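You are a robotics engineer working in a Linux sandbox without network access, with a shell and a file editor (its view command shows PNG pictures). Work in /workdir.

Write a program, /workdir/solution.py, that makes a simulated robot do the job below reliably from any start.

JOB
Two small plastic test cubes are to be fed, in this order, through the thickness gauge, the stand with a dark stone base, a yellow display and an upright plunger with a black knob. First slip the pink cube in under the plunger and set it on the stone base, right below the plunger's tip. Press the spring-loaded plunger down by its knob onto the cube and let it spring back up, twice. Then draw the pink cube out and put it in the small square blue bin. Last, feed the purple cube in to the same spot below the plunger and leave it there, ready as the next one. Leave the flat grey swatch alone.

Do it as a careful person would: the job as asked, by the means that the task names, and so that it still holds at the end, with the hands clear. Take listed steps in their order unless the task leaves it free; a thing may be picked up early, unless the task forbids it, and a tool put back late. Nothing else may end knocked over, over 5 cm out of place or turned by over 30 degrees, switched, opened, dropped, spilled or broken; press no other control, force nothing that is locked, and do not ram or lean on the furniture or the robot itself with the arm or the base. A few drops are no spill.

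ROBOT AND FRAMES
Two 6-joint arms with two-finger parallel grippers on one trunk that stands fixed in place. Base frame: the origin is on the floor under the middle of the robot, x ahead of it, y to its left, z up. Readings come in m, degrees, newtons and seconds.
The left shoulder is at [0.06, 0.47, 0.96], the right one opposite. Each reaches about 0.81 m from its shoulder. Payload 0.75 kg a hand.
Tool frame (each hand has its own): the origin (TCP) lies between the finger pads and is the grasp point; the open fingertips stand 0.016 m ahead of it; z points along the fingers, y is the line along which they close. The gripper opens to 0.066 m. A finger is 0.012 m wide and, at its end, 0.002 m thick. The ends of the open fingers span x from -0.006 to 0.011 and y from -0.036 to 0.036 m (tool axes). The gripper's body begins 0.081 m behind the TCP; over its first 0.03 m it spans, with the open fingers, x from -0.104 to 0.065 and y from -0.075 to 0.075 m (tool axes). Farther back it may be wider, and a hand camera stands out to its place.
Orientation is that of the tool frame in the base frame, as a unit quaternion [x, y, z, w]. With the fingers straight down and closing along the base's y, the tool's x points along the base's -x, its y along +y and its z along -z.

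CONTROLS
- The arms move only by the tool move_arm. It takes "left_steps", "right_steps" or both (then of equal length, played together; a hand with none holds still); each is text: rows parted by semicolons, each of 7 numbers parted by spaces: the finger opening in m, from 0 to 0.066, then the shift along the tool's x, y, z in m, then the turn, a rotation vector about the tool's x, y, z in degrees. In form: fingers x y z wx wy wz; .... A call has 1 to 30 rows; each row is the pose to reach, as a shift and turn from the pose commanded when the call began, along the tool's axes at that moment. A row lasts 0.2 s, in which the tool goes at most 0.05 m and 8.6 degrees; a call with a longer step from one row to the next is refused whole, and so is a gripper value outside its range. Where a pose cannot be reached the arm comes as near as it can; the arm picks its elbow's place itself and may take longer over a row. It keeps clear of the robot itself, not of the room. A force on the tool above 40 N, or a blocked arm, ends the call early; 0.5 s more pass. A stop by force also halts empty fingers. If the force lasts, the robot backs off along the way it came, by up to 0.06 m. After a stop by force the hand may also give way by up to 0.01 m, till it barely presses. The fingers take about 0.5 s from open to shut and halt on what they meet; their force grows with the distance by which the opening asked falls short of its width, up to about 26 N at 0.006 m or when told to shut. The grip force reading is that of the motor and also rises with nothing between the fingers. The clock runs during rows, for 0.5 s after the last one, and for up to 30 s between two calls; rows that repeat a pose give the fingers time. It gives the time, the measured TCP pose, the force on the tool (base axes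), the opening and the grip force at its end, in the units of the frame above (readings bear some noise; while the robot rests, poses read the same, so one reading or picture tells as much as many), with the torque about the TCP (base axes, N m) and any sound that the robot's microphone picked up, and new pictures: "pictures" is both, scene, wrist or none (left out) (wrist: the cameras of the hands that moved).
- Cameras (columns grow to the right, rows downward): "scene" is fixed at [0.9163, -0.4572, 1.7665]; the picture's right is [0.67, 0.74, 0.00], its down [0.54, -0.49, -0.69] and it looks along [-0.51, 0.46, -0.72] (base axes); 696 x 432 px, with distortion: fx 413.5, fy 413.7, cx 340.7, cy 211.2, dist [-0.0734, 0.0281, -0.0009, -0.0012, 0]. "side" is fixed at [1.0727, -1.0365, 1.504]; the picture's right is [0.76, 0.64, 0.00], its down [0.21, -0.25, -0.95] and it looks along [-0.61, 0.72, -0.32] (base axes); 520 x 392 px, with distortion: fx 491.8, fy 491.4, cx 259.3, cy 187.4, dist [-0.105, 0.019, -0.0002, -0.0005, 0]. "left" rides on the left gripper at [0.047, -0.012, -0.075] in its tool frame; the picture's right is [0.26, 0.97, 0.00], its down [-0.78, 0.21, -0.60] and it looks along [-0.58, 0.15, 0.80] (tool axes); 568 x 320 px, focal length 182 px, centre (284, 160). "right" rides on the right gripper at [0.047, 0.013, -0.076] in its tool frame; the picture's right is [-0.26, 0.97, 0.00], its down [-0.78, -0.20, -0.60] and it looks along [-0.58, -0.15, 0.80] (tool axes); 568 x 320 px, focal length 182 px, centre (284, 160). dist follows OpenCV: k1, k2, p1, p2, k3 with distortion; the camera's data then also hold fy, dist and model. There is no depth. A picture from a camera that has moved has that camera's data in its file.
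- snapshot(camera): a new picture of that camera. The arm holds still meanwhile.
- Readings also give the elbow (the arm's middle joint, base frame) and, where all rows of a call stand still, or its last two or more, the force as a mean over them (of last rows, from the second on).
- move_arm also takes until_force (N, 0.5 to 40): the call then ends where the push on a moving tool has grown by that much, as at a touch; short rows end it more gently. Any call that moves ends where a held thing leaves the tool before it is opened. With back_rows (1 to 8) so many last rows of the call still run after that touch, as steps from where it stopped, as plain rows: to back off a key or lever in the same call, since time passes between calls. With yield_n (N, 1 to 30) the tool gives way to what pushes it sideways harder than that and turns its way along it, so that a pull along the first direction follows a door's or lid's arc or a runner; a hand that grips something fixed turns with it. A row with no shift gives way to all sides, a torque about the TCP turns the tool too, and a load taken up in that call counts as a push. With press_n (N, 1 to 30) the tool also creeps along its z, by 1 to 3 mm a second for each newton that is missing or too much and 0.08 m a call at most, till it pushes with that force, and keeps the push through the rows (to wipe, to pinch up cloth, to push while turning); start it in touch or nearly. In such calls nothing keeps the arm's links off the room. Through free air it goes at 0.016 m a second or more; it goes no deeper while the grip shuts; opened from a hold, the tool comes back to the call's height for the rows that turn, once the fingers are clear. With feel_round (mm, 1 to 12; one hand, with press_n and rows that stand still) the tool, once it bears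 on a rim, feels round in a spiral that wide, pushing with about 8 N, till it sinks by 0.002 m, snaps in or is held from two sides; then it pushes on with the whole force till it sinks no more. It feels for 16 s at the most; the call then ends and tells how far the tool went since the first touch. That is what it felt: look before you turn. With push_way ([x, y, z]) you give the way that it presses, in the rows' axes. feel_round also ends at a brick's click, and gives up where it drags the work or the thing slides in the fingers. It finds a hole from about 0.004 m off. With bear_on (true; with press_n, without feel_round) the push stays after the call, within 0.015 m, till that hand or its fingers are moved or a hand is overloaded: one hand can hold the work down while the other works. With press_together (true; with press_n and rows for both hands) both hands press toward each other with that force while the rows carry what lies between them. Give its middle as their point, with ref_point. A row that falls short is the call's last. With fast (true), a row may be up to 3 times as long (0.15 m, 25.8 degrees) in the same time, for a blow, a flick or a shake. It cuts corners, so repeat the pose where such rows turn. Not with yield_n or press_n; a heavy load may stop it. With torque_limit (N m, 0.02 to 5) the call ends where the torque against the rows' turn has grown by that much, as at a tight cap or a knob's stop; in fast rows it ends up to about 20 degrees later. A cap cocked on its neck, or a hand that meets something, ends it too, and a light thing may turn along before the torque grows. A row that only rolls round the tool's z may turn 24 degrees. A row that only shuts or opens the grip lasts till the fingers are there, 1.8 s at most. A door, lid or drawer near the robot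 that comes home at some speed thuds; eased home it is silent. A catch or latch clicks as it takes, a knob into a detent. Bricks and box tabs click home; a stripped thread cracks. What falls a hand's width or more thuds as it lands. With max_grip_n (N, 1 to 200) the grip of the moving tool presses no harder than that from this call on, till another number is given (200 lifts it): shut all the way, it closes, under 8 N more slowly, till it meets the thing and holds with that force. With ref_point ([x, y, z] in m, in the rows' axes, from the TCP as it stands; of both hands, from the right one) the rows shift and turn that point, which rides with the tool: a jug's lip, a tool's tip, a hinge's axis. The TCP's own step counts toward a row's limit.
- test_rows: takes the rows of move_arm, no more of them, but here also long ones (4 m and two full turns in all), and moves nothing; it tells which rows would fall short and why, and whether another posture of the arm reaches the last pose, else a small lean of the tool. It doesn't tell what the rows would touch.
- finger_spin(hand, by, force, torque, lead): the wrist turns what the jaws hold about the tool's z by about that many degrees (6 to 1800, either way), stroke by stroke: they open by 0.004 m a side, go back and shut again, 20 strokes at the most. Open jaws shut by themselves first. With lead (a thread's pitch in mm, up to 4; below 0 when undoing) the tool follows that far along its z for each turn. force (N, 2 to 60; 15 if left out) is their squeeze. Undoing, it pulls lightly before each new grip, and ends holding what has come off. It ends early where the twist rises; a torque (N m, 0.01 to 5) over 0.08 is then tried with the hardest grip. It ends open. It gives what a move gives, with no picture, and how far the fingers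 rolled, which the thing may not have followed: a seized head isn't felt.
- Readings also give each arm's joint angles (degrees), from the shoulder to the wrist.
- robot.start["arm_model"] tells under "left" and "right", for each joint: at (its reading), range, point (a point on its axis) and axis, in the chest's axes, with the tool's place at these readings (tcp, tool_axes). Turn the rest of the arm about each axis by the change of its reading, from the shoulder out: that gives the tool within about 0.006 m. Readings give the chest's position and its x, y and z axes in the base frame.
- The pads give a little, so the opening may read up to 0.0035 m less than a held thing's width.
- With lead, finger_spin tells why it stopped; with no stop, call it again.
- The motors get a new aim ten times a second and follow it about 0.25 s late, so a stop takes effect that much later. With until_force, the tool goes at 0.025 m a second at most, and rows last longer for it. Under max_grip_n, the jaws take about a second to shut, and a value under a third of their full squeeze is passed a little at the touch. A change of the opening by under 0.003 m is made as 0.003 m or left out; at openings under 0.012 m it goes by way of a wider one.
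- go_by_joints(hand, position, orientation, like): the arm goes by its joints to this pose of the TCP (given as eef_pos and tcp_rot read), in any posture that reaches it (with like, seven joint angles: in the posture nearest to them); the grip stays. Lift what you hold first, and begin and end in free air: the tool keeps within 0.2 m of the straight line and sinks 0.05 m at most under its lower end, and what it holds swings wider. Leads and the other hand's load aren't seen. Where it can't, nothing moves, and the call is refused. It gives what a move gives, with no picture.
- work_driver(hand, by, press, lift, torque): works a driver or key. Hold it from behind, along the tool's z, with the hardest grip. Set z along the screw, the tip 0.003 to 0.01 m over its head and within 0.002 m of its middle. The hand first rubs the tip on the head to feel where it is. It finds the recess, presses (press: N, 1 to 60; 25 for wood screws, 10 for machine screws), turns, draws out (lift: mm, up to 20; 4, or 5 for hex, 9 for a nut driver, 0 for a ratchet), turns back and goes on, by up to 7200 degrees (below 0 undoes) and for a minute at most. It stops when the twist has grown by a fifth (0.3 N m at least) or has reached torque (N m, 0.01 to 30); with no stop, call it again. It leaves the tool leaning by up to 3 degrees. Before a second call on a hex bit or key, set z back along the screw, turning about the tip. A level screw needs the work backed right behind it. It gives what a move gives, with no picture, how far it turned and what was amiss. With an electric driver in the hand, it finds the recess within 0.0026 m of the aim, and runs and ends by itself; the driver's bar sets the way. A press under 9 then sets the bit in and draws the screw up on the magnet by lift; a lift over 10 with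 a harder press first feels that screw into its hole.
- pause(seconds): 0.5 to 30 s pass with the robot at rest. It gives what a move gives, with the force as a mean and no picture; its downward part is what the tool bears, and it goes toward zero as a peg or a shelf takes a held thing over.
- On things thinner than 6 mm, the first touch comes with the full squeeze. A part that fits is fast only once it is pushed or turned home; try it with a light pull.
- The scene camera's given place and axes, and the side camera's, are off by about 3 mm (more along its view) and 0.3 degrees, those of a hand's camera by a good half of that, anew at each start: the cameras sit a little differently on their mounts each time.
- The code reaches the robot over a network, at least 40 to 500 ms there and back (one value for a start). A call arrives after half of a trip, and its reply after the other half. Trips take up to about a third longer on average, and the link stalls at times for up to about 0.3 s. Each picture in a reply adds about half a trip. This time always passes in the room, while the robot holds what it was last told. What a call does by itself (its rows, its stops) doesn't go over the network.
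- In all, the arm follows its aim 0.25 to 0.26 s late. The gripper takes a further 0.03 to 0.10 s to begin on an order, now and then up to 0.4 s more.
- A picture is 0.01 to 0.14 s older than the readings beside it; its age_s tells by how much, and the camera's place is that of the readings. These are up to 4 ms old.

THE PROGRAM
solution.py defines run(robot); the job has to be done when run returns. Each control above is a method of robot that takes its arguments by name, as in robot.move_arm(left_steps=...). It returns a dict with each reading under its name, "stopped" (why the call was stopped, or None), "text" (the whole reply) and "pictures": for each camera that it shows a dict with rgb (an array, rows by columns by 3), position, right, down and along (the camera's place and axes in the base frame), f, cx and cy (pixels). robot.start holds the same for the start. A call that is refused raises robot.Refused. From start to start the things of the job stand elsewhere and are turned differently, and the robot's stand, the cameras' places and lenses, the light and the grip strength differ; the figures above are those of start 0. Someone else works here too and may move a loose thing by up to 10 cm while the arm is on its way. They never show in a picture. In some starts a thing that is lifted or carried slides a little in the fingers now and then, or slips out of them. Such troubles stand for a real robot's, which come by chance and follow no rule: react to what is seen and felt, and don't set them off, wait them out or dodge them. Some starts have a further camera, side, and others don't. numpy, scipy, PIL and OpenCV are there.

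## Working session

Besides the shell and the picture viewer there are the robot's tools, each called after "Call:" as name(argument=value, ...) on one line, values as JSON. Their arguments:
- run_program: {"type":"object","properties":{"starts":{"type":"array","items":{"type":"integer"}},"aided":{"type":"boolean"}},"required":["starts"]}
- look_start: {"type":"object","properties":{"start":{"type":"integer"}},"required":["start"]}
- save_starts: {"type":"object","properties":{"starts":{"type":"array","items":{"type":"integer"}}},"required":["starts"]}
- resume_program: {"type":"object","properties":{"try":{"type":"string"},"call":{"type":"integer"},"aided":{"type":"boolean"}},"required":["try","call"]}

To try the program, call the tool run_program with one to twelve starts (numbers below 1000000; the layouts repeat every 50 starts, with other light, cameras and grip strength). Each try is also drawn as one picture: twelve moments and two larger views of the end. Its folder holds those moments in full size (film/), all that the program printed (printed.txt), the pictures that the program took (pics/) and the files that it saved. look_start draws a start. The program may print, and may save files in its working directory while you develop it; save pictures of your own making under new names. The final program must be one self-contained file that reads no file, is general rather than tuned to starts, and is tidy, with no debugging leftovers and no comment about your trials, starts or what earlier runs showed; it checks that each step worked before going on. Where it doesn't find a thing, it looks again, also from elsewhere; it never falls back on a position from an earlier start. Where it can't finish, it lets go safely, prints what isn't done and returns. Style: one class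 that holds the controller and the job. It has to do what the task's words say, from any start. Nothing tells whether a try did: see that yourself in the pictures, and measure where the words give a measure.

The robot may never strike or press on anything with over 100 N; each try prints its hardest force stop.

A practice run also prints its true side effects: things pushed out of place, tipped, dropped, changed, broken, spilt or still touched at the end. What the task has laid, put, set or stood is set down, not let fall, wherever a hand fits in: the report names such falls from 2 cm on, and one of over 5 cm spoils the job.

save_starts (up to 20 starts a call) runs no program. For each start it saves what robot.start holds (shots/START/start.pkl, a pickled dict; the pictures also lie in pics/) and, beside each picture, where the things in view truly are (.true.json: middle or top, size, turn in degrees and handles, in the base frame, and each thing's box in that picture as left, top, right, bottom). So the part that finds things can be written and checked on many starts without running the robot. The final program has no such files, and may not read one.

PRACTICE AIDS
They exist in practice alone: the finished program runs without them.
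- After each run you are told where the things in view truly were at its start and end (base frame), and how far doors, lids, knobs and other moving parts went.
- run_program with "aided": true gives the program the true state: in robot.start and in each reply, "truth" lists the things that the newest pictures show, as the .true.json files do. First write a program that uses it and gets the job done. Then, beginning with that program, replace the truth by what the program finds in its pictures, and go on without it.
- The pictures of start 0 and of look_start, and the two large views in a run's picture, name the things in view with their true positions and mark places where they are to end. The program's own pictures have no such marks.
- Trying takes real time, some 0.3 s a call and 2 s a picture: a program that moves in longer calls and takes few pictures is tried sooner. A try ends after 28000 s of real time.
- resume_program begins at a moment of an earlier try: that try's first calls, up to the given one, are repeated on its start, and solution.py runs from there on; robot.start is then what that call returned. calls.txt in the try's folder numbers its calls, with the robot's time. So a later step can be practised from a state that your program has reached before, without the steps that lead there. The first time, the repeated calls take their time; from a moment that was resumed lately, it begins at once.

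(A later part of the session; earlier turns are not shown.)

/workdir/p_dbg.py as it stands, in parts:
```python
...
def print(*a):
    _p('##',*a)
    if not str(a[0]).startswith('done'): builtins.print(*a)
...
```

Call:
run_program(starts=[1,2,3,4])

```text
start 1: the program ran to its end; ended at 241 s after 168 calls; force stops 0; side effects: none; picture: runs/008_start1/film.png
truly, at the start (base frame, m): calibration cube middle [0.362, -0.109, 0.87], turned 11.0 degrees; thickness gauge anvil top [0.469, 0.059, 0.891], turned -45.0 degrees; thickness gauge plunger middle [0.466, 0.056, 1.077], slid to -0.0 (shut 0.0, open 0.055); printed tray middle [0.65, 0.023, 0.882], turned 173.0 degrees; calibration cube middle [0.392, -0.048, 0.87], turned -113.0 degrees; cable clip middle [0.423, 0.541, 1.346], turned 8.0 degrees; filament dryer lid middle [0.48, 0.438, 1.008], turned to -0.0 degrees (shut 0.0, open 100.0); cable clip middle [0.425, 0.585, 1.346], turned 9.0 degrees; cable clip middle [0.471, 0.542, 1.346], turned -18.0 degrees; hardware cabinet clips drawer middle [0.45, 0.588, 1.353], slid to 0.0 (shut 0.0, open 0.129); calibration cube middle [0.531, 0.535, 1.349], turned 3.0 degrees; filament dryer middle [0.48, 0.44, 0.907], turned 0.0 degrees; dryer heat dial middle [0.398, 0.296, 0.9], turned to 0.0 degrees (shut 0.0, open 120.0); hardware cabinet belts drawer middle [0.45, 0.588, 1.425], slid to 0.0 (shut 0.0, open 0.129); calibration cube middle [0.563, 0.537, 1.349], turned -6.0 degrees; filament dryer start button middle [0.468, 0.304, 0.905], slid to -0.0 (shut 0.0, open 0.005)
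truly, at the end (base frame, m): calibration cube middle [0.631, 0.016, 0.874], turned -160.0 degrees; thickness gauge anvil top [0.469, 0.059, 0.891], turned -45.0 degrees; thickness gauge plunger middle [0.466, 0.056, 1.077], slid to -0.0 (shut 0.0, open 0.055); printed tray middle [0.65, 0.023, 0.882], turned 173.0 degrees; calibration cube middle [0.467, 0.058, 0.901], turned -56.0 degrees; cable clip middle [0.423, 0.541, 1.346], turned 8.0 degrees; filament dryer lid middle [0.48, 0.438, 1.008], turned to -0.0 degrees (shut 0.0, open 100.0); cable clip middle [0.425, 0.585, 1.346], turned 9.0 degrees; cable clip middle [0.471, 0.542, 1.346], turned -18.0 degrees; hardware cabinet clips drawer middle [0.45, 0.588, 1.353], slid to 0.0 (shut 0.0, open 0.129); calibration cube middle [0.531, 0.535, 1.349], turned 3.0 degrees; filament dryer middle [0.48, 0.44, 0.907], turned 0.0 degrees; dryer heat dial middle [0.398, 0.296, 0.9], turned to 0.0 degrees (shut 0.0, open 120.0); hardware cabinet belts drawer middle [0.45, 0.588, 1.425], slid to 0.0 (shut 0.0, open 0.129); calibration cube middle [0.563, 0.537, 1.349], turned -6.0 degrees; filament dryer start button middle [0.468, 0.304, 0.905], slid to -0.0 (shut 0.0, open 0.005)
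truly, parts that move: thickness gauge plunger slides from 0 (shut) to 55 (open) mm: -0 at the start, -0 to 35.6 on the way, -0 at the end; filament dryer lid turns from 0 (shut) to 100 (open) degrees: -0 at the start, -0 to -0 on the way, -0 at the end; hardware cabinet clips drawer slides from 0 (shut) to 129 (open) mm: 0 at the start, 0 to 0 on the way, 0 at the end; dryer heat dial turns from 0 (shut) to 120 (open) degrees: 0 at the start, 0 to 0 on the way, 0 at the end; hardware cabinet belts drawer slides from 0 (shut) to 129 (open) mm: 0 at the start, 0 to 0 on the way, 0 at the end; filament dryer start button slides from 0 (shut) to 5 (open) mm: -0 at the start, -0 to -0 on the way, -0 at the end; thickness gauge zero button slides from 0 (shut) to 5 (open) mm: -0 at the start, -0 to -0 on the way, -0 at the end
set the pink cube under the plunger: the pink cube isn't right below the tip

start 2: the program ran to its end; ended at 371 s after 223 calls; force stops 0; side effects: none; picture: runs/008_start2/film.png
truly, at the start (base frame, m): calibration cube middle [0.349, 0.023, 0.87], turned 25.0 degrees; thickness gauge anvil top [0.469, 0.059, 0.891], turned -45.0 degrees; thickness gauge plunger middle [0.466, 0.056, 1.077], slid to -0.0 (shut 0.0, open 0.055); printed tray middle [0.57, -0.065, 0.882], turned 90.0 degrees; calibration cube middle [0.381, -0.079, 0.87], turned -150.0 degrees; cable clip middle [0.423, 0.541, 1.346], turned 8.0 degrees; filament dryer lid middle [0.48, 0.438, 1.008], turned to -0.0 degrees (shut 0.0, open 100.0); cable clip middle [0.425, 0.585, 1.346], turned 9.0 degrees; cable clip middle [0.471, 0.542, 1.346], turned -18.0 degrees; hardware cabinet clips drawer middle [0.45, 0.588, 1.353], slid to 0.0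 (shut 0.0, open 0.129); calibration cube middle [0.531, 0.535, 1.349], turned 3.0 degrees; filament dryer middle [0.48, 0.44, 0.907], turned 0.0 degrees; hardware cabinet belts drawer middle [0.45, 0.588, 1.425], slid to 0.0 (shut 0.0, open 0.129); dryer heat dial middle [0.398, 0.296, 0.9], turned to 0.0 degrees (shut 0.0, open 120.0); calibration cube middle [0.563, 0.537, 1.349], turned -6.0 degrees; filament dryer start button middle [0.468, 0.304, 0.905], slid to -0.0 (shut 0.0, open 0.005)
truly, at the end (base frame, m): calibration cube middle [0.51, 0.07, 0.902], turned 36.0 degrees; thickness gauge anvil top [0.469, 0.059, 0.891], turned -45.0 degrees; thickness gauge plunger middle [0.466, 0.056, 1.077], slid to -0.0 (shut 0.0, open 0.055); printed tray middle [0.57, -0.065, 0.882], turned 90.0 degrees; calibration cube middle [0.381, -0.079, 0.87], turned -150.0 degrees; cable clip middle [0.423, 0.541, 1.346], turned 8.0 degrees; filament dryer lid middle [0.48, 0.438, 1.008], turned to -0.0 degrees (shut 0.0, open 100.0); cable clip middle [0.425, 0.585, 1.346], turned 9.0 degrees; cable clip middle [0.471, 0.542, 1.346], turned -18.0 degrees; hardware cabinet clips drawer middle [0.45, 0.588, 1.353], slid to 0.0 (shut 0.0, open 0.129); calibration cube middle [0.531, 0.535, 1.349], turned 3.0 degrees; filament dryer middle [0.48, 0.44, 0.907], turned 0.0 degrees; hardware cabinet belts drawer middle [0.45, 0.588, 1.425], slid to 0.0 (shut 0.0, open 0.129); dryer heat dial middle [0.398, 0.296, 0.9], turned to 0.0 degrees (shut 0.0, open 120.0); calibration cube middle [0.563, 0.537, 1.349], turned -6.0 degrees; filament dryer start button middle [0.468, 0.304, 0.905], slid to -0.0 (shut 0.0, open 0.005)
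truly, parts that move: thickness gauge plunger slides from 0 (shut) to 55 (open) mm: -0 at the start, -0 to 35.6 on the way, -0 at the end; filament dryer lid turns from 0 (shut) to 100 (open) degrees: -0 at the start, -0 to -0 on the way, -0 at the end; hardware cabinet clips drawer slides from 0 (shut) to 129 (open) mm: 0 at the start, 0 to 0 on the way, 0 at the end; hardware cabinet belts drawer slides from 0 (shut) to 129 (open) mm: 0 at the start, 0 to 0 on the way, 0 at the end; dryer heat dial turns from 0 (shut) to 120 (open) degrees: 0 at the start, 0 to 0 on the way, 0 at the end; filament dryer start button slides from 0 (shut) to 5 (open) mm: -0 at the start, -0 to -0 on the way, -0 at the end; thickness gauge zero button slides from 0 (shut) to 5 (open) mm: -0 at the start, -0 to -0 on the way, -0 at the end
set the pink cube under the plunger: the pink cube isn't right below the tip
put the pink cube in the bin: no hand can take the pink cube where it has to go
put the pink cube in the bin: no hand can take the pink cube where it has to go
put the pink cube in the bin: no hand can take the pink cube where it has to go
put the pink cube in the bin: no hand can take the pink cube where it has to go
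put the pink cube in the bin: no hand can take the pink cube where it has to go
put the pink cube in the bin: no hand can take the pink cube where it has to go
put the pink cube in the bin: no hand can take the pink cube where it has to go
not done: put the pink cube in the bin
not done: set the purple cube under the plunger

start 3: the program ran to its end; ended at 218 s after 151 calls; force stops 0; side effects: none; picture: runs/008_start3/film.png
truly, at the start (base frame, m): calibration cube middle [0.351, -0.021, 0.87], turned -34.0 degrees; thickness gauge anvil top [0.515, -0.007, 0.891], turned -90.0 degrees; thickness gauge plunger middle [0.511, -0.007, 1.077], slid to -0.0 (shut 0.0, open 0.055); printed tray middle [0.6, -0.182, 0.882], turned 99.0 degrees; calibration cube middle [0.373, -0.054, 0.87], turned -107.0 degrees
truly, at the end (base frame, m): calibration cube middle [0.615, -0.193, 0.874], turned 0.0 degrees; thickness gauge anvil top [0.515, -0.007, 0.891], turned -90.0 degrees; thickness gauge plunger middle [0.511, -0.007, 1.077], slid to -0.0 (shut 0.0, open 0.055); printed tray middle [0.601, -0.185, 0.882], turned 99.0 degrees; calibration cube middle [0.514, -0.007, 0.901], turned -91.0 degrees; colour swatch middle [0.488, 0.148, 0.862], turned 45.0 degrees
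truly, parts that move: thickness gauge plunger slides from 0 (shut) to 55 (open) mm: -0 at the start, -0 to 35.6 on the way, -0 at the end; thickness gauge zero button slides from 0 (shut) to 5 (open) mm: -0 at the start, -0 to -0 on the way, -0 at the end; dryer heat dial turns from 0 (shut) to 120 (open) degrees: 0 at the start, 0 to 0 on the way, 0 at the end; filament dryer start button slides from 0 (shut) to 5 (open) mm: -0 at the start, -0 to -0 on the way, -0 at the end; filament dryer lid turns from 0 (shut) to 100 (open) degrees: -0 at the start, -0 to -0 on the way, -0 at the end; ultrasonic timer dial turns from 0 (shut) to 60 (open) degrees: 0 at the start, 0 to 0 on the way, 0 at the end; ultrasonic cleaner start button slides from 0 (shut) to 5 (open) mm: -0 at the start, -0 to -0 on the way, -0 at the end

start 4: the program ran to its end; ended at 276 s after 143 calls; force stops 2, the hardest at 40 N; side effects: none; picture: runs/008_start4/film.png
truly, at the start (base frame, m): calibration cube middle [0.387, 0.009, 0.87], turned -21.0 degrees; thickness gauge anvil top [0.469, 0.109, 0.891], turned -45.0 degrees; thickness gauge plunger middle [0.466, 0.106, 1.077], slid to -0.0 (shut 0.0, open 0.055); printed tray middle [0.644, 0.064, 0.882], turned 148.0 degrees; calibration cube middle [0.455, -0.041, 0.87], turned -9.0 degrees; filament dryer lid middle [0.48, 0.488, 1.008], turned to -0.0 degrees (shut 0.0, open 100.0); cable clip middle [0.423, 0.591, 1.346], turned 8.0 degrees; cable clip middle [0.471, 0.592, 1.346], turned -18.0 degrees; hardware cabinet clips drawer middle [0.45, 0.638, 1.353], slid to 0.0 (shut 0.0, open 0.129); dryer heat dial middle [0.398, 0.346, 0.9], turned to 0.0 degrees (shut 0.0, open 120.0); filament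 dryer middle [0.48, 0.49, 0.907], turned 0.0 degrees; calibration cube middle [0.531, 0.585, 1.349], turned 3.0 degrees; filament dryer start button middle [0.468, 0.354, 0.905], slid to -0.0 (shut 0.0, open 0.005); calibration cube middle [0.563, 0.587, 1.349], turned -6.0 degrees; hardware cabinet belts drawer middle [0.45, 0.638, 1.425], slid to 0.0 (shut 0.0, open 0.129); hardware cabinet cubes drawer middle [0.565, 0.638, 1.353], slid to 0.0 (shut 0.0, open 0.129)
truly, at the end (base frame, m): calibration cube middle [0.644, 0.083, 0.874], turned 166.0 degrees; thickness gauge anvil top [0.469, 0.109, 0.891], turned -45.0 degrees; thickness gauge plunger middle [0.466, 0.106, 1.077], slid to -0.0 (shut 0.0, open 0.055); printed tray middle [0.644, 0.064, 0.882], turned 148.0 degrees; calibration cube middle [0.467, 0.107, 0.901], turned 23.0 degrees; filament dryer lid middle [0.48, 0.488, 1.008], turned to -0.0 degrees (shut 0.0, open 100.0); dryer heat dial middle [0.398, 0.346, 0.9], turned to 0.0 degrees (shut 0.0, open 120.0); cable clip middle [0.423, 0.591, 1.346], turned 8.0 degrees; filament dryer start button middle [0.468, 0.354, 0.905], slid to -0.0 (shut 0.0, open 0.005); cable clip middle [0.471, 0.592, 1.346], turned -18.0 degrees; filament dryer middle [0.48, 0.49, 0.907], turned 0.0 degrees; colour swatch middle [0.34, 0.2, 0.862], turned 90.0 degrees; hardware cabinet clips drawer middle [0.45, 0.638, 1.353], slid to 0.0 (shut 0.0, open 0.129); shop rag middle [0.441, 0.255, 0.863], its own corners [[0.506, 0.19, 0.861], [0.507, 0.197, 0.862], [0.503, 0.196, 0.862], [0.496, 0.192, 0.863]], 26% lying open; calibration cube middle [0.531, 0.585, 1.349], turned 3.0 degrees; thickness gauge zero button middle [0.439, 0.079, 1.012], slid to -0.0 (shut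 0.0, open 0.005)
truly, parts that move: thickness gauge plunger slides from 0 (shut) to 55 (open) mm: -0 at the start, -0 to 35.7 on the way, -0 at the end; filament dryer lid turns from 0 (shut) to 100 (open) degrees: -0 at the start, -0 to -0 on the way, -0 at the end; hardware cabinet clips drawer slides from 0 (shut) to 129 (open) mm: 0 at the start, 0 to 0 on the way, 0 at the end; dryer heat dial turns from 0 (shut) to 120 (open) degrees: 0 at the start, 0 to 0 on the way, 0 at the end; filament dryer start button slides from 0 (shut) to 5 (open) mm: -0 at the start, -0 to -0 on the way, -0 at the end; hardware cabinet belts drawer slides from 0 (shut) to 129 (open) mm: 0 at the start, 0 to 0 on the way, 0 at the end; hardware cabinet cubes drawer slides from 0 (shut) to 129 (open) mm: 0 at the start, 0 to 0 on the way, 0 at the end; thickness gauge zero button slides from 0 (shut) to 5 (open) mm: -0 at the start, -0 to -0 on the way, -0 at the end
put the pink cube in the bin: stopped in row 2 (left hand): the force on the tool passed its limit at 40 N (the readings are from after the stop); the commanded pose is now the measured one
put the pink cube in the bin: stopped in row 8 (left hand): the force on the tool passed its limit at 40 N (the readings are from after the stop); the commanded pose is now the measured one
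set the purple cube under the plunger: there is no clear path for the left arm
```

```bash
cd /workdir && cut -c1-210 runs/008_start2/dbg.txt | grep -v "push at" | head -90
```

```text
[0] look scene (0.2s) bin [571.1, -66.3, 859.9]/1 pink [351.5, 20.1, 870.0]/26 purple [383.8, -82.5, 870.0]/30 
[0] travel right [400, -44, 1012] az 50 pitch 58 q [52, 17, 83, -1, 49, 2]
[8] look right (0.2s) bin [571.2, -65.6, 859.8]/-0 gauge [468.9, 62.0, 890.9]/44 pink [348.4, 24.2, 870.1]/25 err [-0.2, -0.6, -0.4, 1.5, 1.8, 0.7] [-0.2, -0.3, -0.4]
[8] travel right [454, -56, 1006] az 80 pitch 50 q [38, 24, 77, 33, 53, -56]
[12] look right (0.2s) bin [571.2, -63.1, 859.8]/-0 gauge [470.1, 65.7, 891.0]/44 err [-0.6, -0.2, -0.2, 2.4, 0.3, -0.7] [1.1, -0.1, -1.8]
[12] travel right [363, 9, 1005] az 20 pitch 50 q [67, 24, 76, -35, 56, 61]
[17] look right (0.2s) bin [571.8, -62.9, 859.8]/-1 gauge [469.4, 63.8, 890.9]/45 purple [382.1, -78.8, 869.8]/30 err [-0.8, -0.1, -0.4, 2.4, 0.7, -1.3] [2.0, 0.5, -2.7]
[20] travel right [297, 0, 933] az 25 pitch 39 q [77, 21, 102, -66, 42, 97]
[22] look right (0.2s) gauge [469.1, 63.2, 890.8]/45 pink [347.5, 25.8, 869.9]/25 purple [381.9, -77.2, 869.4]/30 err [-0.8, -0.1, -0.3, 2.4, 0.8, -1.4] [1.9, 0.5, -3.1]
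   glide [325.6, 15.4, 899.7] miss [0.6, -0.7, 0.8] F [-4.2, -12.4, 3.9] w 0.0421
[25] look right (0.2s) gauge [469.0, 63.2, 890.8]/45 pink [347.8, 25.8, 869.7]/25 purple [382.1, -77.5, 869.3]/31 err [-0.8, -0.1, -0.3, 2.4, 0.8, -1.5] [1.9, 0.5, -3.0]
   glide [344.0, 24.0, 879.6] miss [0.1, 0.5, 0.0] F [-6.2, -14.2, 4.7] w 0.0421
   glide [344.6, 25.7, 910.4] miss [-0.6, 0.3, -0.3] F [1.5, 3.6, -9.6] w 0.0187
[32] look right (0.2s) bin [572.9, -63.2, 859.8]/-1 gauge [468.9, 63.2, 890.8]/45 held [6.9, -0.9, 8.7] p-40 purple [381.7, -77.6, 869.2]/31 err [-0.8, -0.1, -0.3, 2.4, 0.7, -1.5] [2.0, 0.6, -2.9]
   bin_way ('right', 'left') ('right', 6.9, np.float64(2.3)) 0.2s
[32] travel right [379, 2, 933] az 35 pitch 22 q [65, 25, 107, -118, 32, 135]
[36] look right (0.3s) bin [574.7, -63.1, 859.9]/-1 gauge [468.9, 63.2, 890.8]/45 held [6.6, -1.1, 9.5] p-39 err [-0.8, -0.1, -0.3, 2.5, 0.7, -1.4] [2.0, 0.6, -2.9]
   glide [427.5, 35.8, 926.1] miss [0.8, -0.6, -1.6] F [-8.3, -13.3, 3.8] w 0.0187
[40] look right (0.2s) bin [575.6, -65.2, 859.8]/-4 gauge [468.6, 62.8, 890.8]/45 held [6.6, -1.1, 9.7] p-39 err [-0.8, -0.2, -0.2, 2.6, 0.7, -1.3] [2.3, 0.6, -2.7]
   glide [459.8, 58.2, 921.0] miss [0.1, -0.5, 0.0] F [-9.8, -15.0, 4.4] w 0.0187
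[43] look right (0.3s) bin [574.7, -63.5, 859.9]/-4 gauge [468.4, 62.6, 890.8]/45 held [6.7, -1.2, 10.2] p-39 err [-0.8, -0.2, -0.3, 2.5, 0.8, -1.3] [2.5, 0.6, -2.9]
   glide [459.3, 57.8, 918.3] miss [1.5, -1.6, 0.7] F [2.2, 3.1, 5.5] w 0.0187
   glide [459.3, 57.8, 918.3] miss [-2.4, 1.3, -1.2] F [-8.6, -15.7, 3.8] w 0.0187
   glide [459.3, 57.8, 918.3] miss [-0.5, 2.3, 1.3] F [-3.8, -3.3, -6.4] w 0.0187
   glide [459.3, 57.8, 918.3] miss [1.1, 0.8, 1.9] F [7.1, 9.4, -6.5] w 0.0187
   glide [459.3, 57.8, 918.3] miss [0.2, -0.5, -0.4] F [10.0, 15.5, -6.8] w 0.0187
   glide [459.3, 57.8, 914.3] miss [0.4, -1.1, -0.6] F [-0.4, -1.6, 5.7] w 0.0187
   glide [378.3, 1.4, 933.1] miss [0.5, -1.2, -0.4] F [8.0, 15.8, -6.7] w 0.0418
[60] travel right [393, -45, 997] az 50 pitch 50 q [53, 13, 94, -3, 33, 5]
[64] look right (0.1s) bin [573.8, -63.1, 859.8]/-0 gauge [468.3, 62.4, 890.8]/45 pink [464.3, 60.0, 903.2]/36 err [-0.8, -0.2, -0.2, 2.4, 0.8, -1.3] [2.7, 0.6, -3.0]
## off_spot pink 4.2 [-4.0, 1.1, 12.6]
## set the pink cube under the plunger: the pink cube isn't right below the tip
[64] look scene (0.2s) bin [573.7, -63.3, 859.7]/0 pink [464.8, 59.9, 903.1]/36 purple [381.9, -77.8, 869.1]/31 
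[64] travel right [392, -46, 997] az 50 pitch 50 q [53, 13, 95, -3, 33, 5]
[68] look right (0.1s) bin [573.1, -62.8, 859.7]/0 gauge [468.2, 62.3, 890.8]/45 pink [464.2, 59.7, 903.1]/36 err [-0.8, -0.2, -0.2, 2.4, 0.8, -1.4] [2.7, 0.6, -3.0]
## off_spot pink 4.4 [-4.3, 0.9, 12.5]
[70] travel right [399, 12, 926] az 36 pitch 22 q [63, 28, 103, -121, 30, 136]
[75] look right (0.2s) bin [573.0, -62.8, 860.0]/1 gauge [468.1, 62.3, 890.8]/45 pink [463.5, 59.8, 902.7]/35 err [-0.8, -0.2, -0.2, 2.4, 0.8, -1.4] [2.7, 0.5, -3.2]
   glide [436.0, 39.9, 916.9] miss [-1.2, -2.5, -3.4] F [-9.3, -14.8, 3.8] w 0.0418
   glide [436.0, 39.9, 916.9] miss [1.4, -0.3, -0.4] F [-6.4, -15.3, 4.5] w 0.0418
[80] look right (0.2s) bin [572.5, -63.3, 860.3]/1 gauge [468.2, 62.5, 890.8]/45 pink [463.5, 60.1, 902.3]/35 err [-0.8, -0.2, -0.2, 2.4, 0.8, -1.4] [2.7, 0.5, -3.3]
   glide [457.9, 56.1, 910.5] miss [-0.1, 0.7, -0.7] F [-10.4, -15.4, 4.3] w 0.0418
   glide [398.6, 12.2, 926.3] miss [-1.3, 1.5, -3.2] F [8.7, 15.3, -7.0] w 0.0187
[88] look right (0.2s) bin [572.2, -62.5, 860.4]/2 gauge [468.3, 62.5, 890.8]/45 held [6.2, -1.3, 10.8] p-20 err [-0.8, -0.2, -0.2, 2.4, 0.8, -1.4] [2.7, 0.5, -3.3]
   bin_way ('right', 'left') ('right', 3.4, np.float64(2.3)) 0.2s
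[88] travel right [379, 2, 930] az 35 pitch 20 q [66, 25, 108, -123, 35, 140]
[91] look right (0.3s) bin [572.1, -62.0, 860.5]/2 gauge [468.3, 62.5, 890.8]/45 held [6.0, -1.4, 11.2] p-19 err [-0.8, -0.2, -0.2, 2.5, 0.7, -1.4] [2.6, 0.5, -3.3]
   glide [427.8, 35.8, 923.5] miss [-1.6, 0.2, -1.3] F [-8.1, -12.3, 4.9] w 0.0187
[95] look right (0.2s) bin [574.4, -64.9, 860.3]/-4 gauge [468.3, 62.4, 890.8]/45 held [6.2, -1.2, 10.5] p-20 err [-0.8, -0.2, -0.2, 2.6, 0.8, -1.3] [2.6, 0.5, -3.2]
   glide [461.2, 58.9, 918.2] miss [0.3, 0.3, 1.3] F [-10.5, -15.1, 3.6] w 0.0187
[98] look right (0.2s) bin [573.4, -63.5, 860.3]/-4 gauge [468.2, 62.4, 890.8]/45 held [5.5, -1.4, 11.9] p-20 err [-0.7, -0.2, -0.3, 2.5, 0.9, -1.2] [2.8, 0.6, -3.2]
   glide [459.8, 58.1, 915.2] miss [-0.7, -1.3, -2.2] F [2.5, 3.5, 4.6] w 0.0187
   glide [459.8, 58.1, 915.2] miss [-0.8, -0.7, -2.7] F [-5.7, -8.0, 5.1] w 0.0187
   glide [459.8, 58.1, 915.2] miss [-0.1, -0.5, -0.2] F [-0.8, 0.1, -9.5] w 0.0187
   glide [459.8, 58.1, 911.2] miss [-0.2, 0.7, 3.2] F [-8.4, -13.1, 5.4] w 0.0187
   glide [378.7, 1.4, 930.5] miss [1.0, 1.8, 2.0] F [7.9, 14.9, -7.9] w 0.0418
[114] travel right [395, -40, 995] az 50 pitch 50 q [53, 14, 93, -3, 33, 5]
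[118] look right (0.1s) bin [572.7, -63.3, 860.3]/-0 gauge [468.2, 62.3, 890.8]/45 pink [467.7, 66.1, 901.0]/35 err [-0.8, -0.2, -0.3, 2.4, 0.8, -1.3] [2.9, 0.5, -3.3]
## off_spot pink 4.0 [2.7, 3.0, 10.2]
## done: set the pink cube under the plunger
[118] look scene (0.1s) bin [572.7, -63.5, 860.2]/0 pink [467.9, 65.9, 901.0]/35 purple [382.1, -78.1, 869.1]/31 
[118] travel right [395, -40, 995] az 50 pitch 50 q [53, 14, 93, -3, 33, 5]
[121] look right (0.1s) bin [572.3, -63.0, 860.2]/0 gauge [468.1, 62.3, 890.8]/45 pink [467.7, 66.1, 901.1]/35 err [-0.8, -0.2, -0.3, 2.4, 0.8, -1.4] [2.9, 0.5, -3.3]
## off_spot pink 4.0 [2.7, 3.0, 10.2]
[124] travel right [401, 19, 924] az 35 pitch 19 q [64, 30, 102, -125, 34, 140]
[129] look right (0.1s) bin [572.5, -63.1, 860.5]/-0 gauge [468.1, 62.2, 890.8]/45 pink [467.5, 65.6, 901.4]/35 err [-0.8, -0.2, -0.3, 2.4, 0.8, -1.4] [2.9, 0.5, -3.5]
   glide [439.4, 45.8, 915.2] miss [1.8, -0.3, 0.7] F [-9.3, -15.7, 3.2] w 0.0418
[132] look right (0.1s) bin [572.2, -63.0, 860.7]/-0 gauge [468.2, 62.3, 890.8]/45 pink [466.7, 65.2, 901.6]/35 err [-0.8, -0.1, -0.3, 2.3, 0.9, -1.4] [2.9, 0.5, -3.5]
   glide [460.7, 60.9, 909.4] miss [-1.5, -0.0, 0.1] F [-10.6, -14.9, 5.1] w 0.0418
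   glide [401.2, 19.3, 923.9] miss [0.5, -0.7, -3.2] F [8.5, 15.6, -8.1] w 0.0187
[140] look right (0.2s) bin [572.1, -62.9, 860.8]/-0 gauge [468.1, 62.3, 890.8]/45 held [5.6, -1.3, 10.6] p-20 err [-0.8, -0.1, -0.3, 2.4, 0.9, -1.4] [2.9, 0.5, -3.6]
   bin_way ('right', 'left') ('right', 1.2, np.float64(2.1)) 0.2s
[140] travel right [379, 1, 930] az 35 pitch 20 q [66, 25, 108, -123, 35, 140]
[143] look right (0.2s) bin [572.2, -62.4, 860.9]/2 gauge [468.2, 62.3, 890.8]/45 held [5.2, -1.2, 11.3] p-20 purple [381.2, -77.7, 869.1]/31 err [-0.8, -0.2, -0.3, 2.4, 0.8, -1.4] [2.9, 0.5, -3.6]
   glide [427.5, 35.3, 922.7] miss [-0.7, 0.3, 0.1] F [-8.3, -14.1, 3.7] w 0.0187
[147] look right (0.2s) bin [574.5, -65.3, 860.8]/-4 gauge [468.0, 62.1, 890.8]/45 held [5.4, -1.3, 10.8] p-20 err [-0.8, -0.2, -0.3, 2.5, 0.8, -1.4] [2.8, 0.6, -3.6]
   glide [460.5, 58.4, 917.7] miss [1.5, -0.9, -0.9] F [-10.4, -15.0, 3.9] w 0.0187
   glide [460.5, 58.4, 917.7] miss [-0.0, 0.8, -1.0] F [-1.2, -1.3, -9.0] w 0.0187
[152] look right (0.3s) bin [573.7, -63.8, 860.8]/-4 gauge [468.0, 62.1, 890.8]/45 held [5.3, -1.2, 10.4] p-21 err [-0.8, -0.2, -0.3, 2.4, 0.8, -1.5] [2.8, 0.6, -3.5]
   glide [460.6, 58.4, 914.6] miss [0.9, 1.0, 3.6] F [1.2, -0.8, 3.3] w 0.0187
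   glide [460.6, 58.4, 914.6] miss [0.1, 0.9, 0.0] F [1.7, 0.9, 5.0] w 0.0187
   glide [460.6, 58.4, 910.6] miss [1.0, -2.3, -0.2] F [1.3, 2.7, 4.4] w 0.0187
   glide [378.3, 0.9, 929.7] miss [0.9, 0.5, 4.2] F [8.5, 15.8, -6.7] w 0.0418
[166] travel right [396, -45, 995] az 50 pitch 50 q [52, 13, 94, -3, 33, 4]
[170] look right (0.1s) bin [572.9, -63.5, 860.6]/-0 gauge [467.9, 61.9, 890.8]/45 pink [469.2, 61.5, 901.2]/35 err [-0.8, -0.2, -0.2, 2.4, 0.8, -1.5] [3.1, 0.5, -3.6]
## off_spot pink 1.6 [1.0, -1.3, 10.4]
[170] travel right [413, 9, 1177] az 45 pitch 24 q [57, 11, 76, -24, 29, 26]
   glide [455.0, 50.7, 1166.9] miss [-1.4, -0.4, -3.2] F [-12.8, -18.9, -10.1] w 0.0
   glide [455.0, 50.7, 1166.9] miss [0.5, 0.8, 0.3] F [-10.7, -14.0, -4.9] w 0.0
   glide [455.2, 50.8, 1158.9] miss [0.3, -0.4, -4.3] F [15.3, 23.1, 8.0] w 0.0
```

```bash
cd /workdir && cut -c1-200 runs/008_start2/dbg.txt | sed -n '/\[170\] travel/,$p' | head -120 | awk 'NR<=100' | cut -c1-170
```

```text
[170] travel right [413, 9, 1177] az 45 pitch 24 q [57, 11, 76, -24, 29, 26]
   glide [455.0, 50.7, 1166.9] miss [-1.4, -0.4, -3.2] F [-12.8, -18.9, -10.1] w 0.0
   glide [455.0, 50.7, 1166.9] miss [0.5, 0.8, 0.3] F [-10.7, -14.0, -4.9] w 0.0
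   glide [455.2, 50.8, 1158.9] miss [0.3, -0.4, -4.3] F [15.3, 23.1, 8.0] w 0.0
   glide [455.2, 50.8, 1158.9] miss [-0.4, 0.3, -0.2] F [1.7, 1.3, -6.9] w 0.0
   push at [455.5, 52.3, 1162.0] miss [0.2, 1.3, 9.3] F [14.0, 21.5, 7.3]
   push at [455.1, 51.2, 1155.8] miss [-0.1, 0.3, -0.3] F [13.9, 21.3, 6.1]
   push at [455.8, 49.7, 1153.8] miss [0.4, -1.3, 4.0] F [12.7, 18.1, 6.9]
   push at [453.2, 51.9, 1150.3] miss [-2.3, 0.9, 2.5] F [11.2, 18.2, 8.1]
   push at [454.9, 51.7, 1146.5] miss [-0.7, 0.6, 2.1] F [10.1, 17.7, 7.2]
   push at [456.0, 49.8, 1139.4] miss [0.4, -1.3, -1.1] F [11.0, 17.8, 6.8]
   push at [455.8, 51.1, 1135.3] miss [0.0, -0.2, 1.8] F [10.6, 15.7, 6.6]
   push at [456.7, 50.3, 1131.2] miss [0.7, -1.1, 1.8] F [9.5, 15.1, 6.8]
   push at [456.6, 50.3, 1130.3] miss [0.6, -1.2, 5.0] F [7.2, 11.7, 8.3]
   push at [455.9, 50.5, 1126.9] miss [-0.1, -1.0, 2.6] F [3.5, 7.1, 5.5]
   push at [455.4, 50.5, 1122.8] miss [-0.8, -1.0, 1.9] F [3.6, 6.8, 4.0]
   push at [454.4, 51.7, 1120.6] miss [-1.8, 0.1, 3.7] F [3.2, 5.4, 6.4]
   push at [455.5, 51.4, 1120.5] miss [-0.8, -0.2, 5.9] F [1.5, 4.4, 8.9]
   push at [455.3, 51.7, 1120.2] miss [-1.0, 0.1, 5.6] F [1.2, 2.5, 9.7]
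   push at [455.2, 51.8, 1119.8] miss [-1.1, 0.2, 5.4] F [1.2, 3.1, 12.2]
   push at [455.0, 52.0, 1119.4] miss [-1.3, 0.4, 5.5] F [-4.8, -4.2, 7.7]
   glide [412.9, 8.5, 1176.9] miss [-0.3, 0.3, 2.4] F [12.0, 19.0, 6.5] w 0.0
[209] look right (0.1s) gauge [468.2, 62.3, 890.8]/45 err [-0.8, -0.2, -0.3, 2.4, 0.7, -1.4] [3.0, 0.5, -3.3]
## done: press the plunger once
[209] look scene (0.1s) bin [572.9, -63.7, 860.6]/-0 pink [469.6, 61.3, 901.2]/34 purple [381.4, -77.8, 869.0]/31 
[209] travel right [397, -44, 995] az 50 pitch 50 q [52, 14, 94, -3, 33, 4]
[214] look right (0.1s) bin [572.6, -62.9, 860.5]/0 gauge [468.3, 62.5, 890.8]/45 pink [469.6, 61.8, 901.4]/35 err [-0.8, -0.2, -0.3, 2.4, 0.8, -1.5] [2.9, 0.5, -3.2]
## off_spot pink 1.6 [0.7, -1.5, 10.5]
[214] travel right [413, 9, 1177] az 45 pitch 24 q [57, 11, 76, -24, 29, 26]
   glide [455.3, 51.0, 1166.9] miss [0.4, -0.6, -0.4] F [-12.6, -19.9, -9.9] w 0.0
   glide [455.5, 51.2, 1158.9] miss [0.7, 0.2, -2.2] F [1.8, 2.7, 7.3] w 0.0
   glide [455.5, 51.2, 1158.9] miss [-1.7, -0.4, -3.1] F [-0.7, 0.9, -8.6] w 0.0
   glide [455.5, 51.2, 1158.9] miss [-0.7, 0.7, 0.5] F [10.6, 19.8, 6.0] w 0.0
   push at [455.1, 52.2, 1153.8] miss [-0.6, 1.0, 0.3] F [13.7, 23.0, 7.0]
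   push at [456.0, 51.2, 1147.9] miss [0.2, -0.2, 0.1] F [13.0, 22.8, 7.7]
   push at [457.6, 49.2, 1145.2] miss [1.6, -2.3, 3.3] F [13.2, 19.8, 6.4]
   push at [456.1, 51.4, 1140.9] miss [0.0, -0.2, 1.6] F [11.2, 18.7, 6.1]
   push at [455.3, 52.0, 1138.9] miss [-0.9, 0.4, 4.0] F [10.1, 16.8, 6.6]
   push at [455.2, 51.4, 1132.4] miss [-1.0, -0.3, -0.5] F [10.7, 15.9, 5.8]
   push at [455.4, 51.5, 1129.7] miss [-1.0, -0.3, 3.3] F [8.2, 14.9, 7.0]
   push at [456.3, 49.6, 1126.2] miss [-0.2, -2.3, 2.4] F [1.9, -0.1, 0.5]
   push at [455.4, 51.4, 1127.3] miss [-1.2, -0.6, 7.1] F [3.0, 5.9, 7.4]
   push at [456.2, 51.6, 1126.8] miss [-0.3, -0.3, 5.4] F [2.4, 4.2, 7.7]
   push at [455.7, 51.8, 1122.6] miss [-0.8, -0.1, 1.6] F [-0.7, 2.2, 6.3]
   push at [457.2, 51.5, 1120.7] miss [0.6, -0.5, 4.1] F [2.2, 3.8, 9.8]
   push at [457.4, 51.7, 1120.4] miss [0.8, -0.4, 5.6] F [1.6, 5.6, 11.0]
   push at [457.2, 51.4, 1120.2] miss [0.5, -0.6, 5.6] F [3.8, 4.5, 11.3]
   push at [456.5, 51.7, 1119.7] miss [-0.2, -0.3, 5.4] F [6.4, 9.9, 17.9]
   push at [455.5, 52.7, 1119.8] miss [-1.2, 0.6, 6.0] F [3.0, 6.6, 14.2]
   glide [413.2, 8.9, 1176.9] miss [-0.1, -0.4, 2.5] F [12.2, 18.5, 6.7] w 0.0
[252] look right (0.1s) gauge [468.5, 62.7, 890.8]/45 err [-0.8, -0.2, -0.4, 2.4, 0.8, -1.5] [2.9, 0.5, -3.1]
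## done: press the plunger a second time
[252] look scene (0.2s) bin [572.5, -63.1, 860.4]/0 pink [469.8, 61.6, 901.3]/34 purple [381.7, -78.1, 868.9]/31 
[252] travel right [397, -44, 995] az 50 pitch 50 q [52, 14, 94, -3, 33, 4]
[257] look right (0.1s) bin [572.2, -62.5, 860.4]/0 gauge [468.6, 62.8, 890.8]/45 pink [469.8, 61.9, 901.5]/35 err [-0.8, -0.2, -0.4, 2.5, 0.8, -1.5] [2.9, 0.5, -3.0]
   bin_way ['right'] ('right', 5.2, np.float64(2.0)) 0.1s
   bin_way ['left'] ('left', 36.0, np.float64(16.6)) 0.6s
[260] travel right [403, 16, 925] az 35 pitch 22 q [63, 29, 102, -119, 30, 134]
[265] look right (0.2s) bin [571.9, -61.7, 860.6]/2 gauge [468.6, 62.8, 890.8]/45 err [-0.8, -0.1, -0.4, 2.5, 0.8, -1.5] [2.9, 0.4, -3.2]
[265] travel right [397, -44, 995] az 50 pitch 50 q [52, 14, 94, -3, 33, 4]
[270] look right (0.2s) bin [572.0, -61.9, 860.6]/0 gauge [468.6, 62.8, 890.8]/45 pink [511.8, 75.8, 900.9]/35 err [-0.8, -0.1, -0.4, 2.5, 0.8, -1.5] [2.9, 0.4, -3.2]
   bin_way ['right'] ('right', 5.2, np.float64(2.0)) 0.1s
   bin_way ['left'] ('left', 36.0, np.float64(16.6)) 0.6s
[270] travel right [410, -64, 1018] az 50 pitch 50 q [49, 11, 93, 1, 36, -2]
[274] look right (0.1s) bin [572.1, -61.8, 860.5]/0 gauge [468.6, 62.8, 890.8]/45 pink [511.5, 75.8, 900.9]/35 err [-0.8, -0.1, -0.4, 2.5, 0.8, -1.5] [3.0, 0.3, -3.2]
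   bin_way ['right'] ('right', 5.2, np.float64(2.0)) 0.1s
   bin_way ['left'] ('left', 36.0, np.float64(16.6)) 0.6s
[274] travel right [410, -64, 1018] az 50 pitch 50 q [49, 11, 93, 1, 36, -2]
[276] look right (0.1s) bin [572.2, -61.7, 860.3]/0 gauge [468.6, 62.8, 890.8]/45 pink [511.4, 75.8, 901.0]/35 err [-0.8, -0.2, -0.4, 2.5, 0.8, -1.5] [3.0, 0.3, -3.2]
   bin_way ['right'] ('right', 5.2, np.float64(2.0)) 0.1s
   bin_way ['left'] ('left', 36.0, np.float64(16.6)) 0.6s
[276] travel right [410, -64, 1018] az 50 pitch 50 q [49, 11, 93, 1, 36, -2]
[280] look right (0.1s) bin [572.2, -61.6, 860.3]/0 gauge [468.6, 62.8, 890.8]/45 pink [511.3, 75.8, 901.1]/35 err [-0.8, -0.1, -0.3, 2.5, 0.8, -1.6] [3.0, 0.2, -3.2]
## put the pink cube in the bin: no hand can take the pink cube where it has to go
[280] look scene (0.1s) bin [572.2, -61.9, 860.2]/0 pink [511.2, 75.3, 901.2]/35 purple [381.9, -78.3, 868.9]/31 
[280] travel right [410, -64, 1018] az 50 pitch 50 q [49, 11, 93, 1, 36, -2]
[283] look right (0.1s) bin [572.4, -61.7, 860.1]/0 gauge [468.6, 62.8, 890.8]/45 pink [511.1, 75.4, 901.3]/35 err [-0.8, -0.2, -0.3, 2.5, 0.8, -1.6] [3.1, 0.2, -3.2]
   bin_way ['right'] ('right', 5.2, np.float64(2.0)) 0.1s
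   bin_way ['left'] ('left', 36.0, np.float64(16.6)) 0.5s
[283] travel right [410, -64, 1018] az 50 pitch 50 q [49, 11, 93, 1, 36, -2]
[286] look right (0.1s) bin [572.4, -61.6, 860.0]/0 gauge [468.6, 62.8, 890.8]/45 pink [511.0, 75.5, 901.4]/35 err [-0.8, -0.2, -0.3, 2.6, 0.8, -1.6] [3.1, 0.2, -3.2]
   bin_way ['right'] ('right', 5.2, np.float64(2.0)) 0.1s
   bin_way ['left'] ('left', 36.0, np.float64(16.6)) 0.6s
[286] travel right [409, -64, 1019] az 50 pitch 50 q [49, 11, 93, 1, 36, -2]
[288] look right (0.1s) bin [572.5, -61.6, 859.9]/0 gauge [468.6, 62.8, 890.8]/45 pink [511.0, 75.4, 901.5]/35 err [-0.8, -0.2, -0.3, 2.5, 0.8, -1.6] [3.1, 0.1, -3.2]
   bin_way ['right'] ('right', 5.1, np.float64(2.0)) 0.1s
   bin_way ['left'] ('left', 36.0, np.float64(16.6)) 0.6s
[288] travel right [409, -64, 1019] az 50 pitch 50 q [49, 11, 93, 1, 36, -2]
[291] look right (0.1s) bin [572.5, -61.6, 859.9]/0 gauge [468.6, 62.8, 890.8]/45 pink [510.8, 75.3, 901.6]/35 err [-0.8, -0.2, -0.3, 2.6, 0.8, -1.6] [3.1, 0.2, -3.2]
   bin_way ['right'] ('right', 5.1, np.float64(2.0)) 0.1s
   bin_way ['left'] ('left', 36.0, np.float64(16.6)) 0.6s
[291] travel right [409, -64, 1019] az 50 pitch 50 q [49, 11, 93, 1, 36, -2]
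[294] look right (0.1s) bin [572.6, -61.5, 859.8]/0 gauge [468.6, 62.8, 890.8]/45 pink [510.7, 75.1, 901.7]/35 err [-0.8, -0.2, -0.3, 2.6, 0.8, -1.6] [3.2, 0.2, -3.2]
## put the pink cube in the bin: no hand can take the pink cube where it has to go
[294] look scene (0.1s) bin [572.6, -61.7, 859.7]/0 pink [510.7, 74.7, 901.7]/35 purple [382.1, -78.6, 868.8]/31 
[294] travel right [409, -65, 1019] az 50 pitch 50 q [49, 11, 93, 1, 36, -2]
[297] look right (0.1s) bin [572.6, -61.6, 859.7]/0 gauge [468.6, 62.8, 890.8]/45 pink [510.5, 74.8, 901.8]/35 err [-0.8, -0.2, -0.4, 2.6, 0.8, -1.6] [3.1, 0.1, -3.2]
   bin_way ['right'] ('right', 5.1, np.float64(2.0)) 0.1s
   bin_way ['left'] ('left', 34.6, np.float64(16.5)) 0.5s
[297] travel right [409, -65, 1019] az 50 pitch 50 q [49, 11, 93, 1, 36, -2]
```

View /workdir/runs/008_start2/film.png

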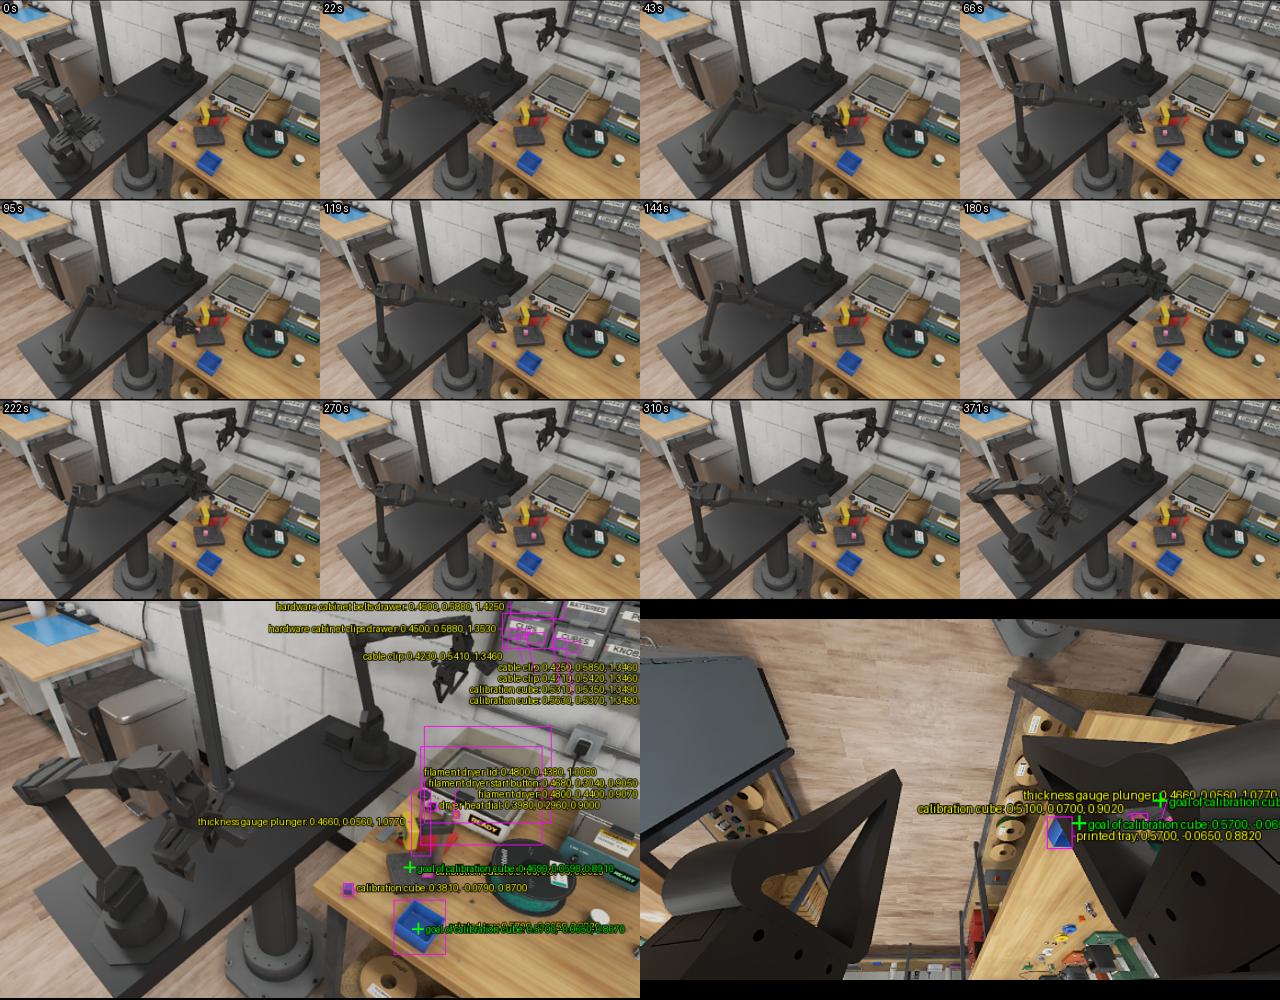

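```bash
cd /workdir && for r in 1 2 3 4; do echo == $r; python3 - <<E
L=open('runs/008_start$r/dbg.txt').read().split('\n')
for i,l in enumerate(L):
    if 'off_spot' in l:
        j=i
        while j>0 and i-j<14 and 'push at' not in L[j]: j-=1
        if 'push at' in L[j] and i-j<=5:
            k=j
            while 'push at' in L[k]: k-=1
            for m in L[k-1:j+1]: print(m[:75])
            print(l)
E
done
```

```text
== 1
   glide [454.7, 55.7, 916.2] miss [-0.7, 0.8, 0.5] F [9.0, 13.3, -5.5] w 0
   glide [454.7, 55.7, 912.2] miss [-0.9, 1.1, -0.6] F [1.3, 1.8, 5.1] w 0.
   push at [454.0, 56.5, 911.6] miss [-0.7, 0.7, 3.0] F [0.8, 3.2, 6.0]
## off_spot pink 5.8 [-5.4, 2.1, 12.8]
   glide [456.5, 56.7, 915.8] miss [0.4, -1.0, -0.8] F [-0.2, -0.2, -7.1] w
   glide [456.5, 56.7, 911.8] miss [1.3, 0.3, 1.9] F [-7.8, -15.4, 3.5] w 0
   push at [457.3, 58.3, 913.8] miss [0.8, 1.7, 3.1] F [-1.4, -2.4, 4.6]
## off_spot pink 2.8 [2.8, -0.0, 10.3]
   glide [455.8, 57.7, 917.5] miss [1.1, -0.6, 0.4] F [-7.0, -12.3, 4.7] w 
   glide [455.8, 57.7, 913.5] miss [-0.4, -0.1, -0.3] F [2.7, 1.3, 5.1] w 0
   push at [455.6, 57.8, 913.2] miss [-0.2, 0.1, 2.9] F [-1.5, -4.7, 7.5]
## off_spot purple 3.2 [-3.2, 0.5, 12.1]
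== 2
   glide [459.3, 57.8, 918.3] miss [0.2, -0.5, -0.4] F [10.0, 15.5, -6.8] w
   glide [459.3, 57.8, 914.3] miss [0.4, -1.1, -0.6] F [-0.4, -1.6, 5.7] w 
   push at [459.5, 57.6, 913.6] miss [0.2, -0.1, 2.9] F [-1.7, -0.7, 5.3]
## off_spot pink 4.2 [-4.0, 1.1, 12.6]
   glide [459.8, 58.1, 915.2] miss [-0.1, -0.5, -0.2] F [-0.8, 0.1, -9.5] w
   glide [459.8, 58.1, 911.2] miss [-0.2, 0.7, 3.2] F [-8.4, -13.1, 5.4] w 
   push at [459.6, 59.6, 913.5] miss [-0.2, 1.5, 2.1] F [-7.3, -9.8, 5.9]
   push at [459.7, 60.9, 913.2] miss [-0.2, 2.8, 2.7] F [-1.0, 0.1, 5.1]
## off_spot pink 4.0 [2.7, 3.0, 10.2]
   glide [460.6, 58.4, 914.6] miss [0.1, 0.9, 0.0] F [1.7, 0.9, 5.0] w 0.01
   glide [460.6, 58.4, 910.6] miss [1.0, -2.3, -0.2] F [1.3, 2.7, 4.4] w 0.
   push at [461.7, 56.2, 909.3] miss [1.1, -2.2, 1.9] F [-5.7, -11.9, 9.6]
   push at [461.9, 56.7, 909.5] miss [1.3, -1.7, 3.2] F [-9.3, -13.7, 8.9]
## off_spot pink 1.6 [1.0, -1.3, 10.4]
== 3
   glide [509.4, -10.0, 916.6] miss [0.4, -0.3, -0.2] F [2.3, -4.3, -8.3] w
   glide [509.4, -10.0, 912.6] miss [0.5, -1.4, 1.6] F [-7.5, 14.8, 4.3] w 
   push at [510.0, -11.5, 914.5] miss [0.6, -1.5, 3.4] F [-0.4, 2.6, 3.5]
## off_spot pink 2.7 [-2.5, -1.1, 12.5]
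   glide [513.6, -7.8, 915.7] miss [0.1, 0.2, -0.2] F [-4.2, -10.9, 3.2] w 
   glide [513.6, -7.8, 911.7] miss [-0.8, -0.3, -0.5] F [1.6, 4.6, 4.5] w 0
   push at [512.9, -7.9, 911.2] miss [-0.7, -0.1, 3.0] F [-5.8, -10.0, 5.7]
## off_spot purple 2.7 [-2.6, -0.8, 12.3]
== 4
   glide [465.8, 107.7, 915.2] miss [0.3, -0.1, -0.4] F [-10.5, 19.5, 2.4] 
   glide [465.8, 107.7, 911.2] miss [0.8, -0.3, 0.8] F [0.4, 0.3, 4.1] w 0.
   push at [466.5, 107.5, 911.7] miss [0.6, -0.2, 2.7] F [2.7, -5.7, 5.8]
## off_spot pink 1.7 [-1.4, 0.9, 12.0]
   glide [465.3, 108.2, 915.1] miss [0.5, -0.0, 0.0] F [1.8, -4.5, 4.9] w 0
   glide [465.3, 108.2, 911.1] miss [0.1, -1.4, 1.8] F [-8.2, 17.6, 3.4] w 
   push at [465.1, 106.6, 912.6] miss [-0.2, -1.6, 2.7] F [-3.4, 7.3, 4.3]
## off_spot purple 3.9 [-3.6, 1.5, 12.2]
```

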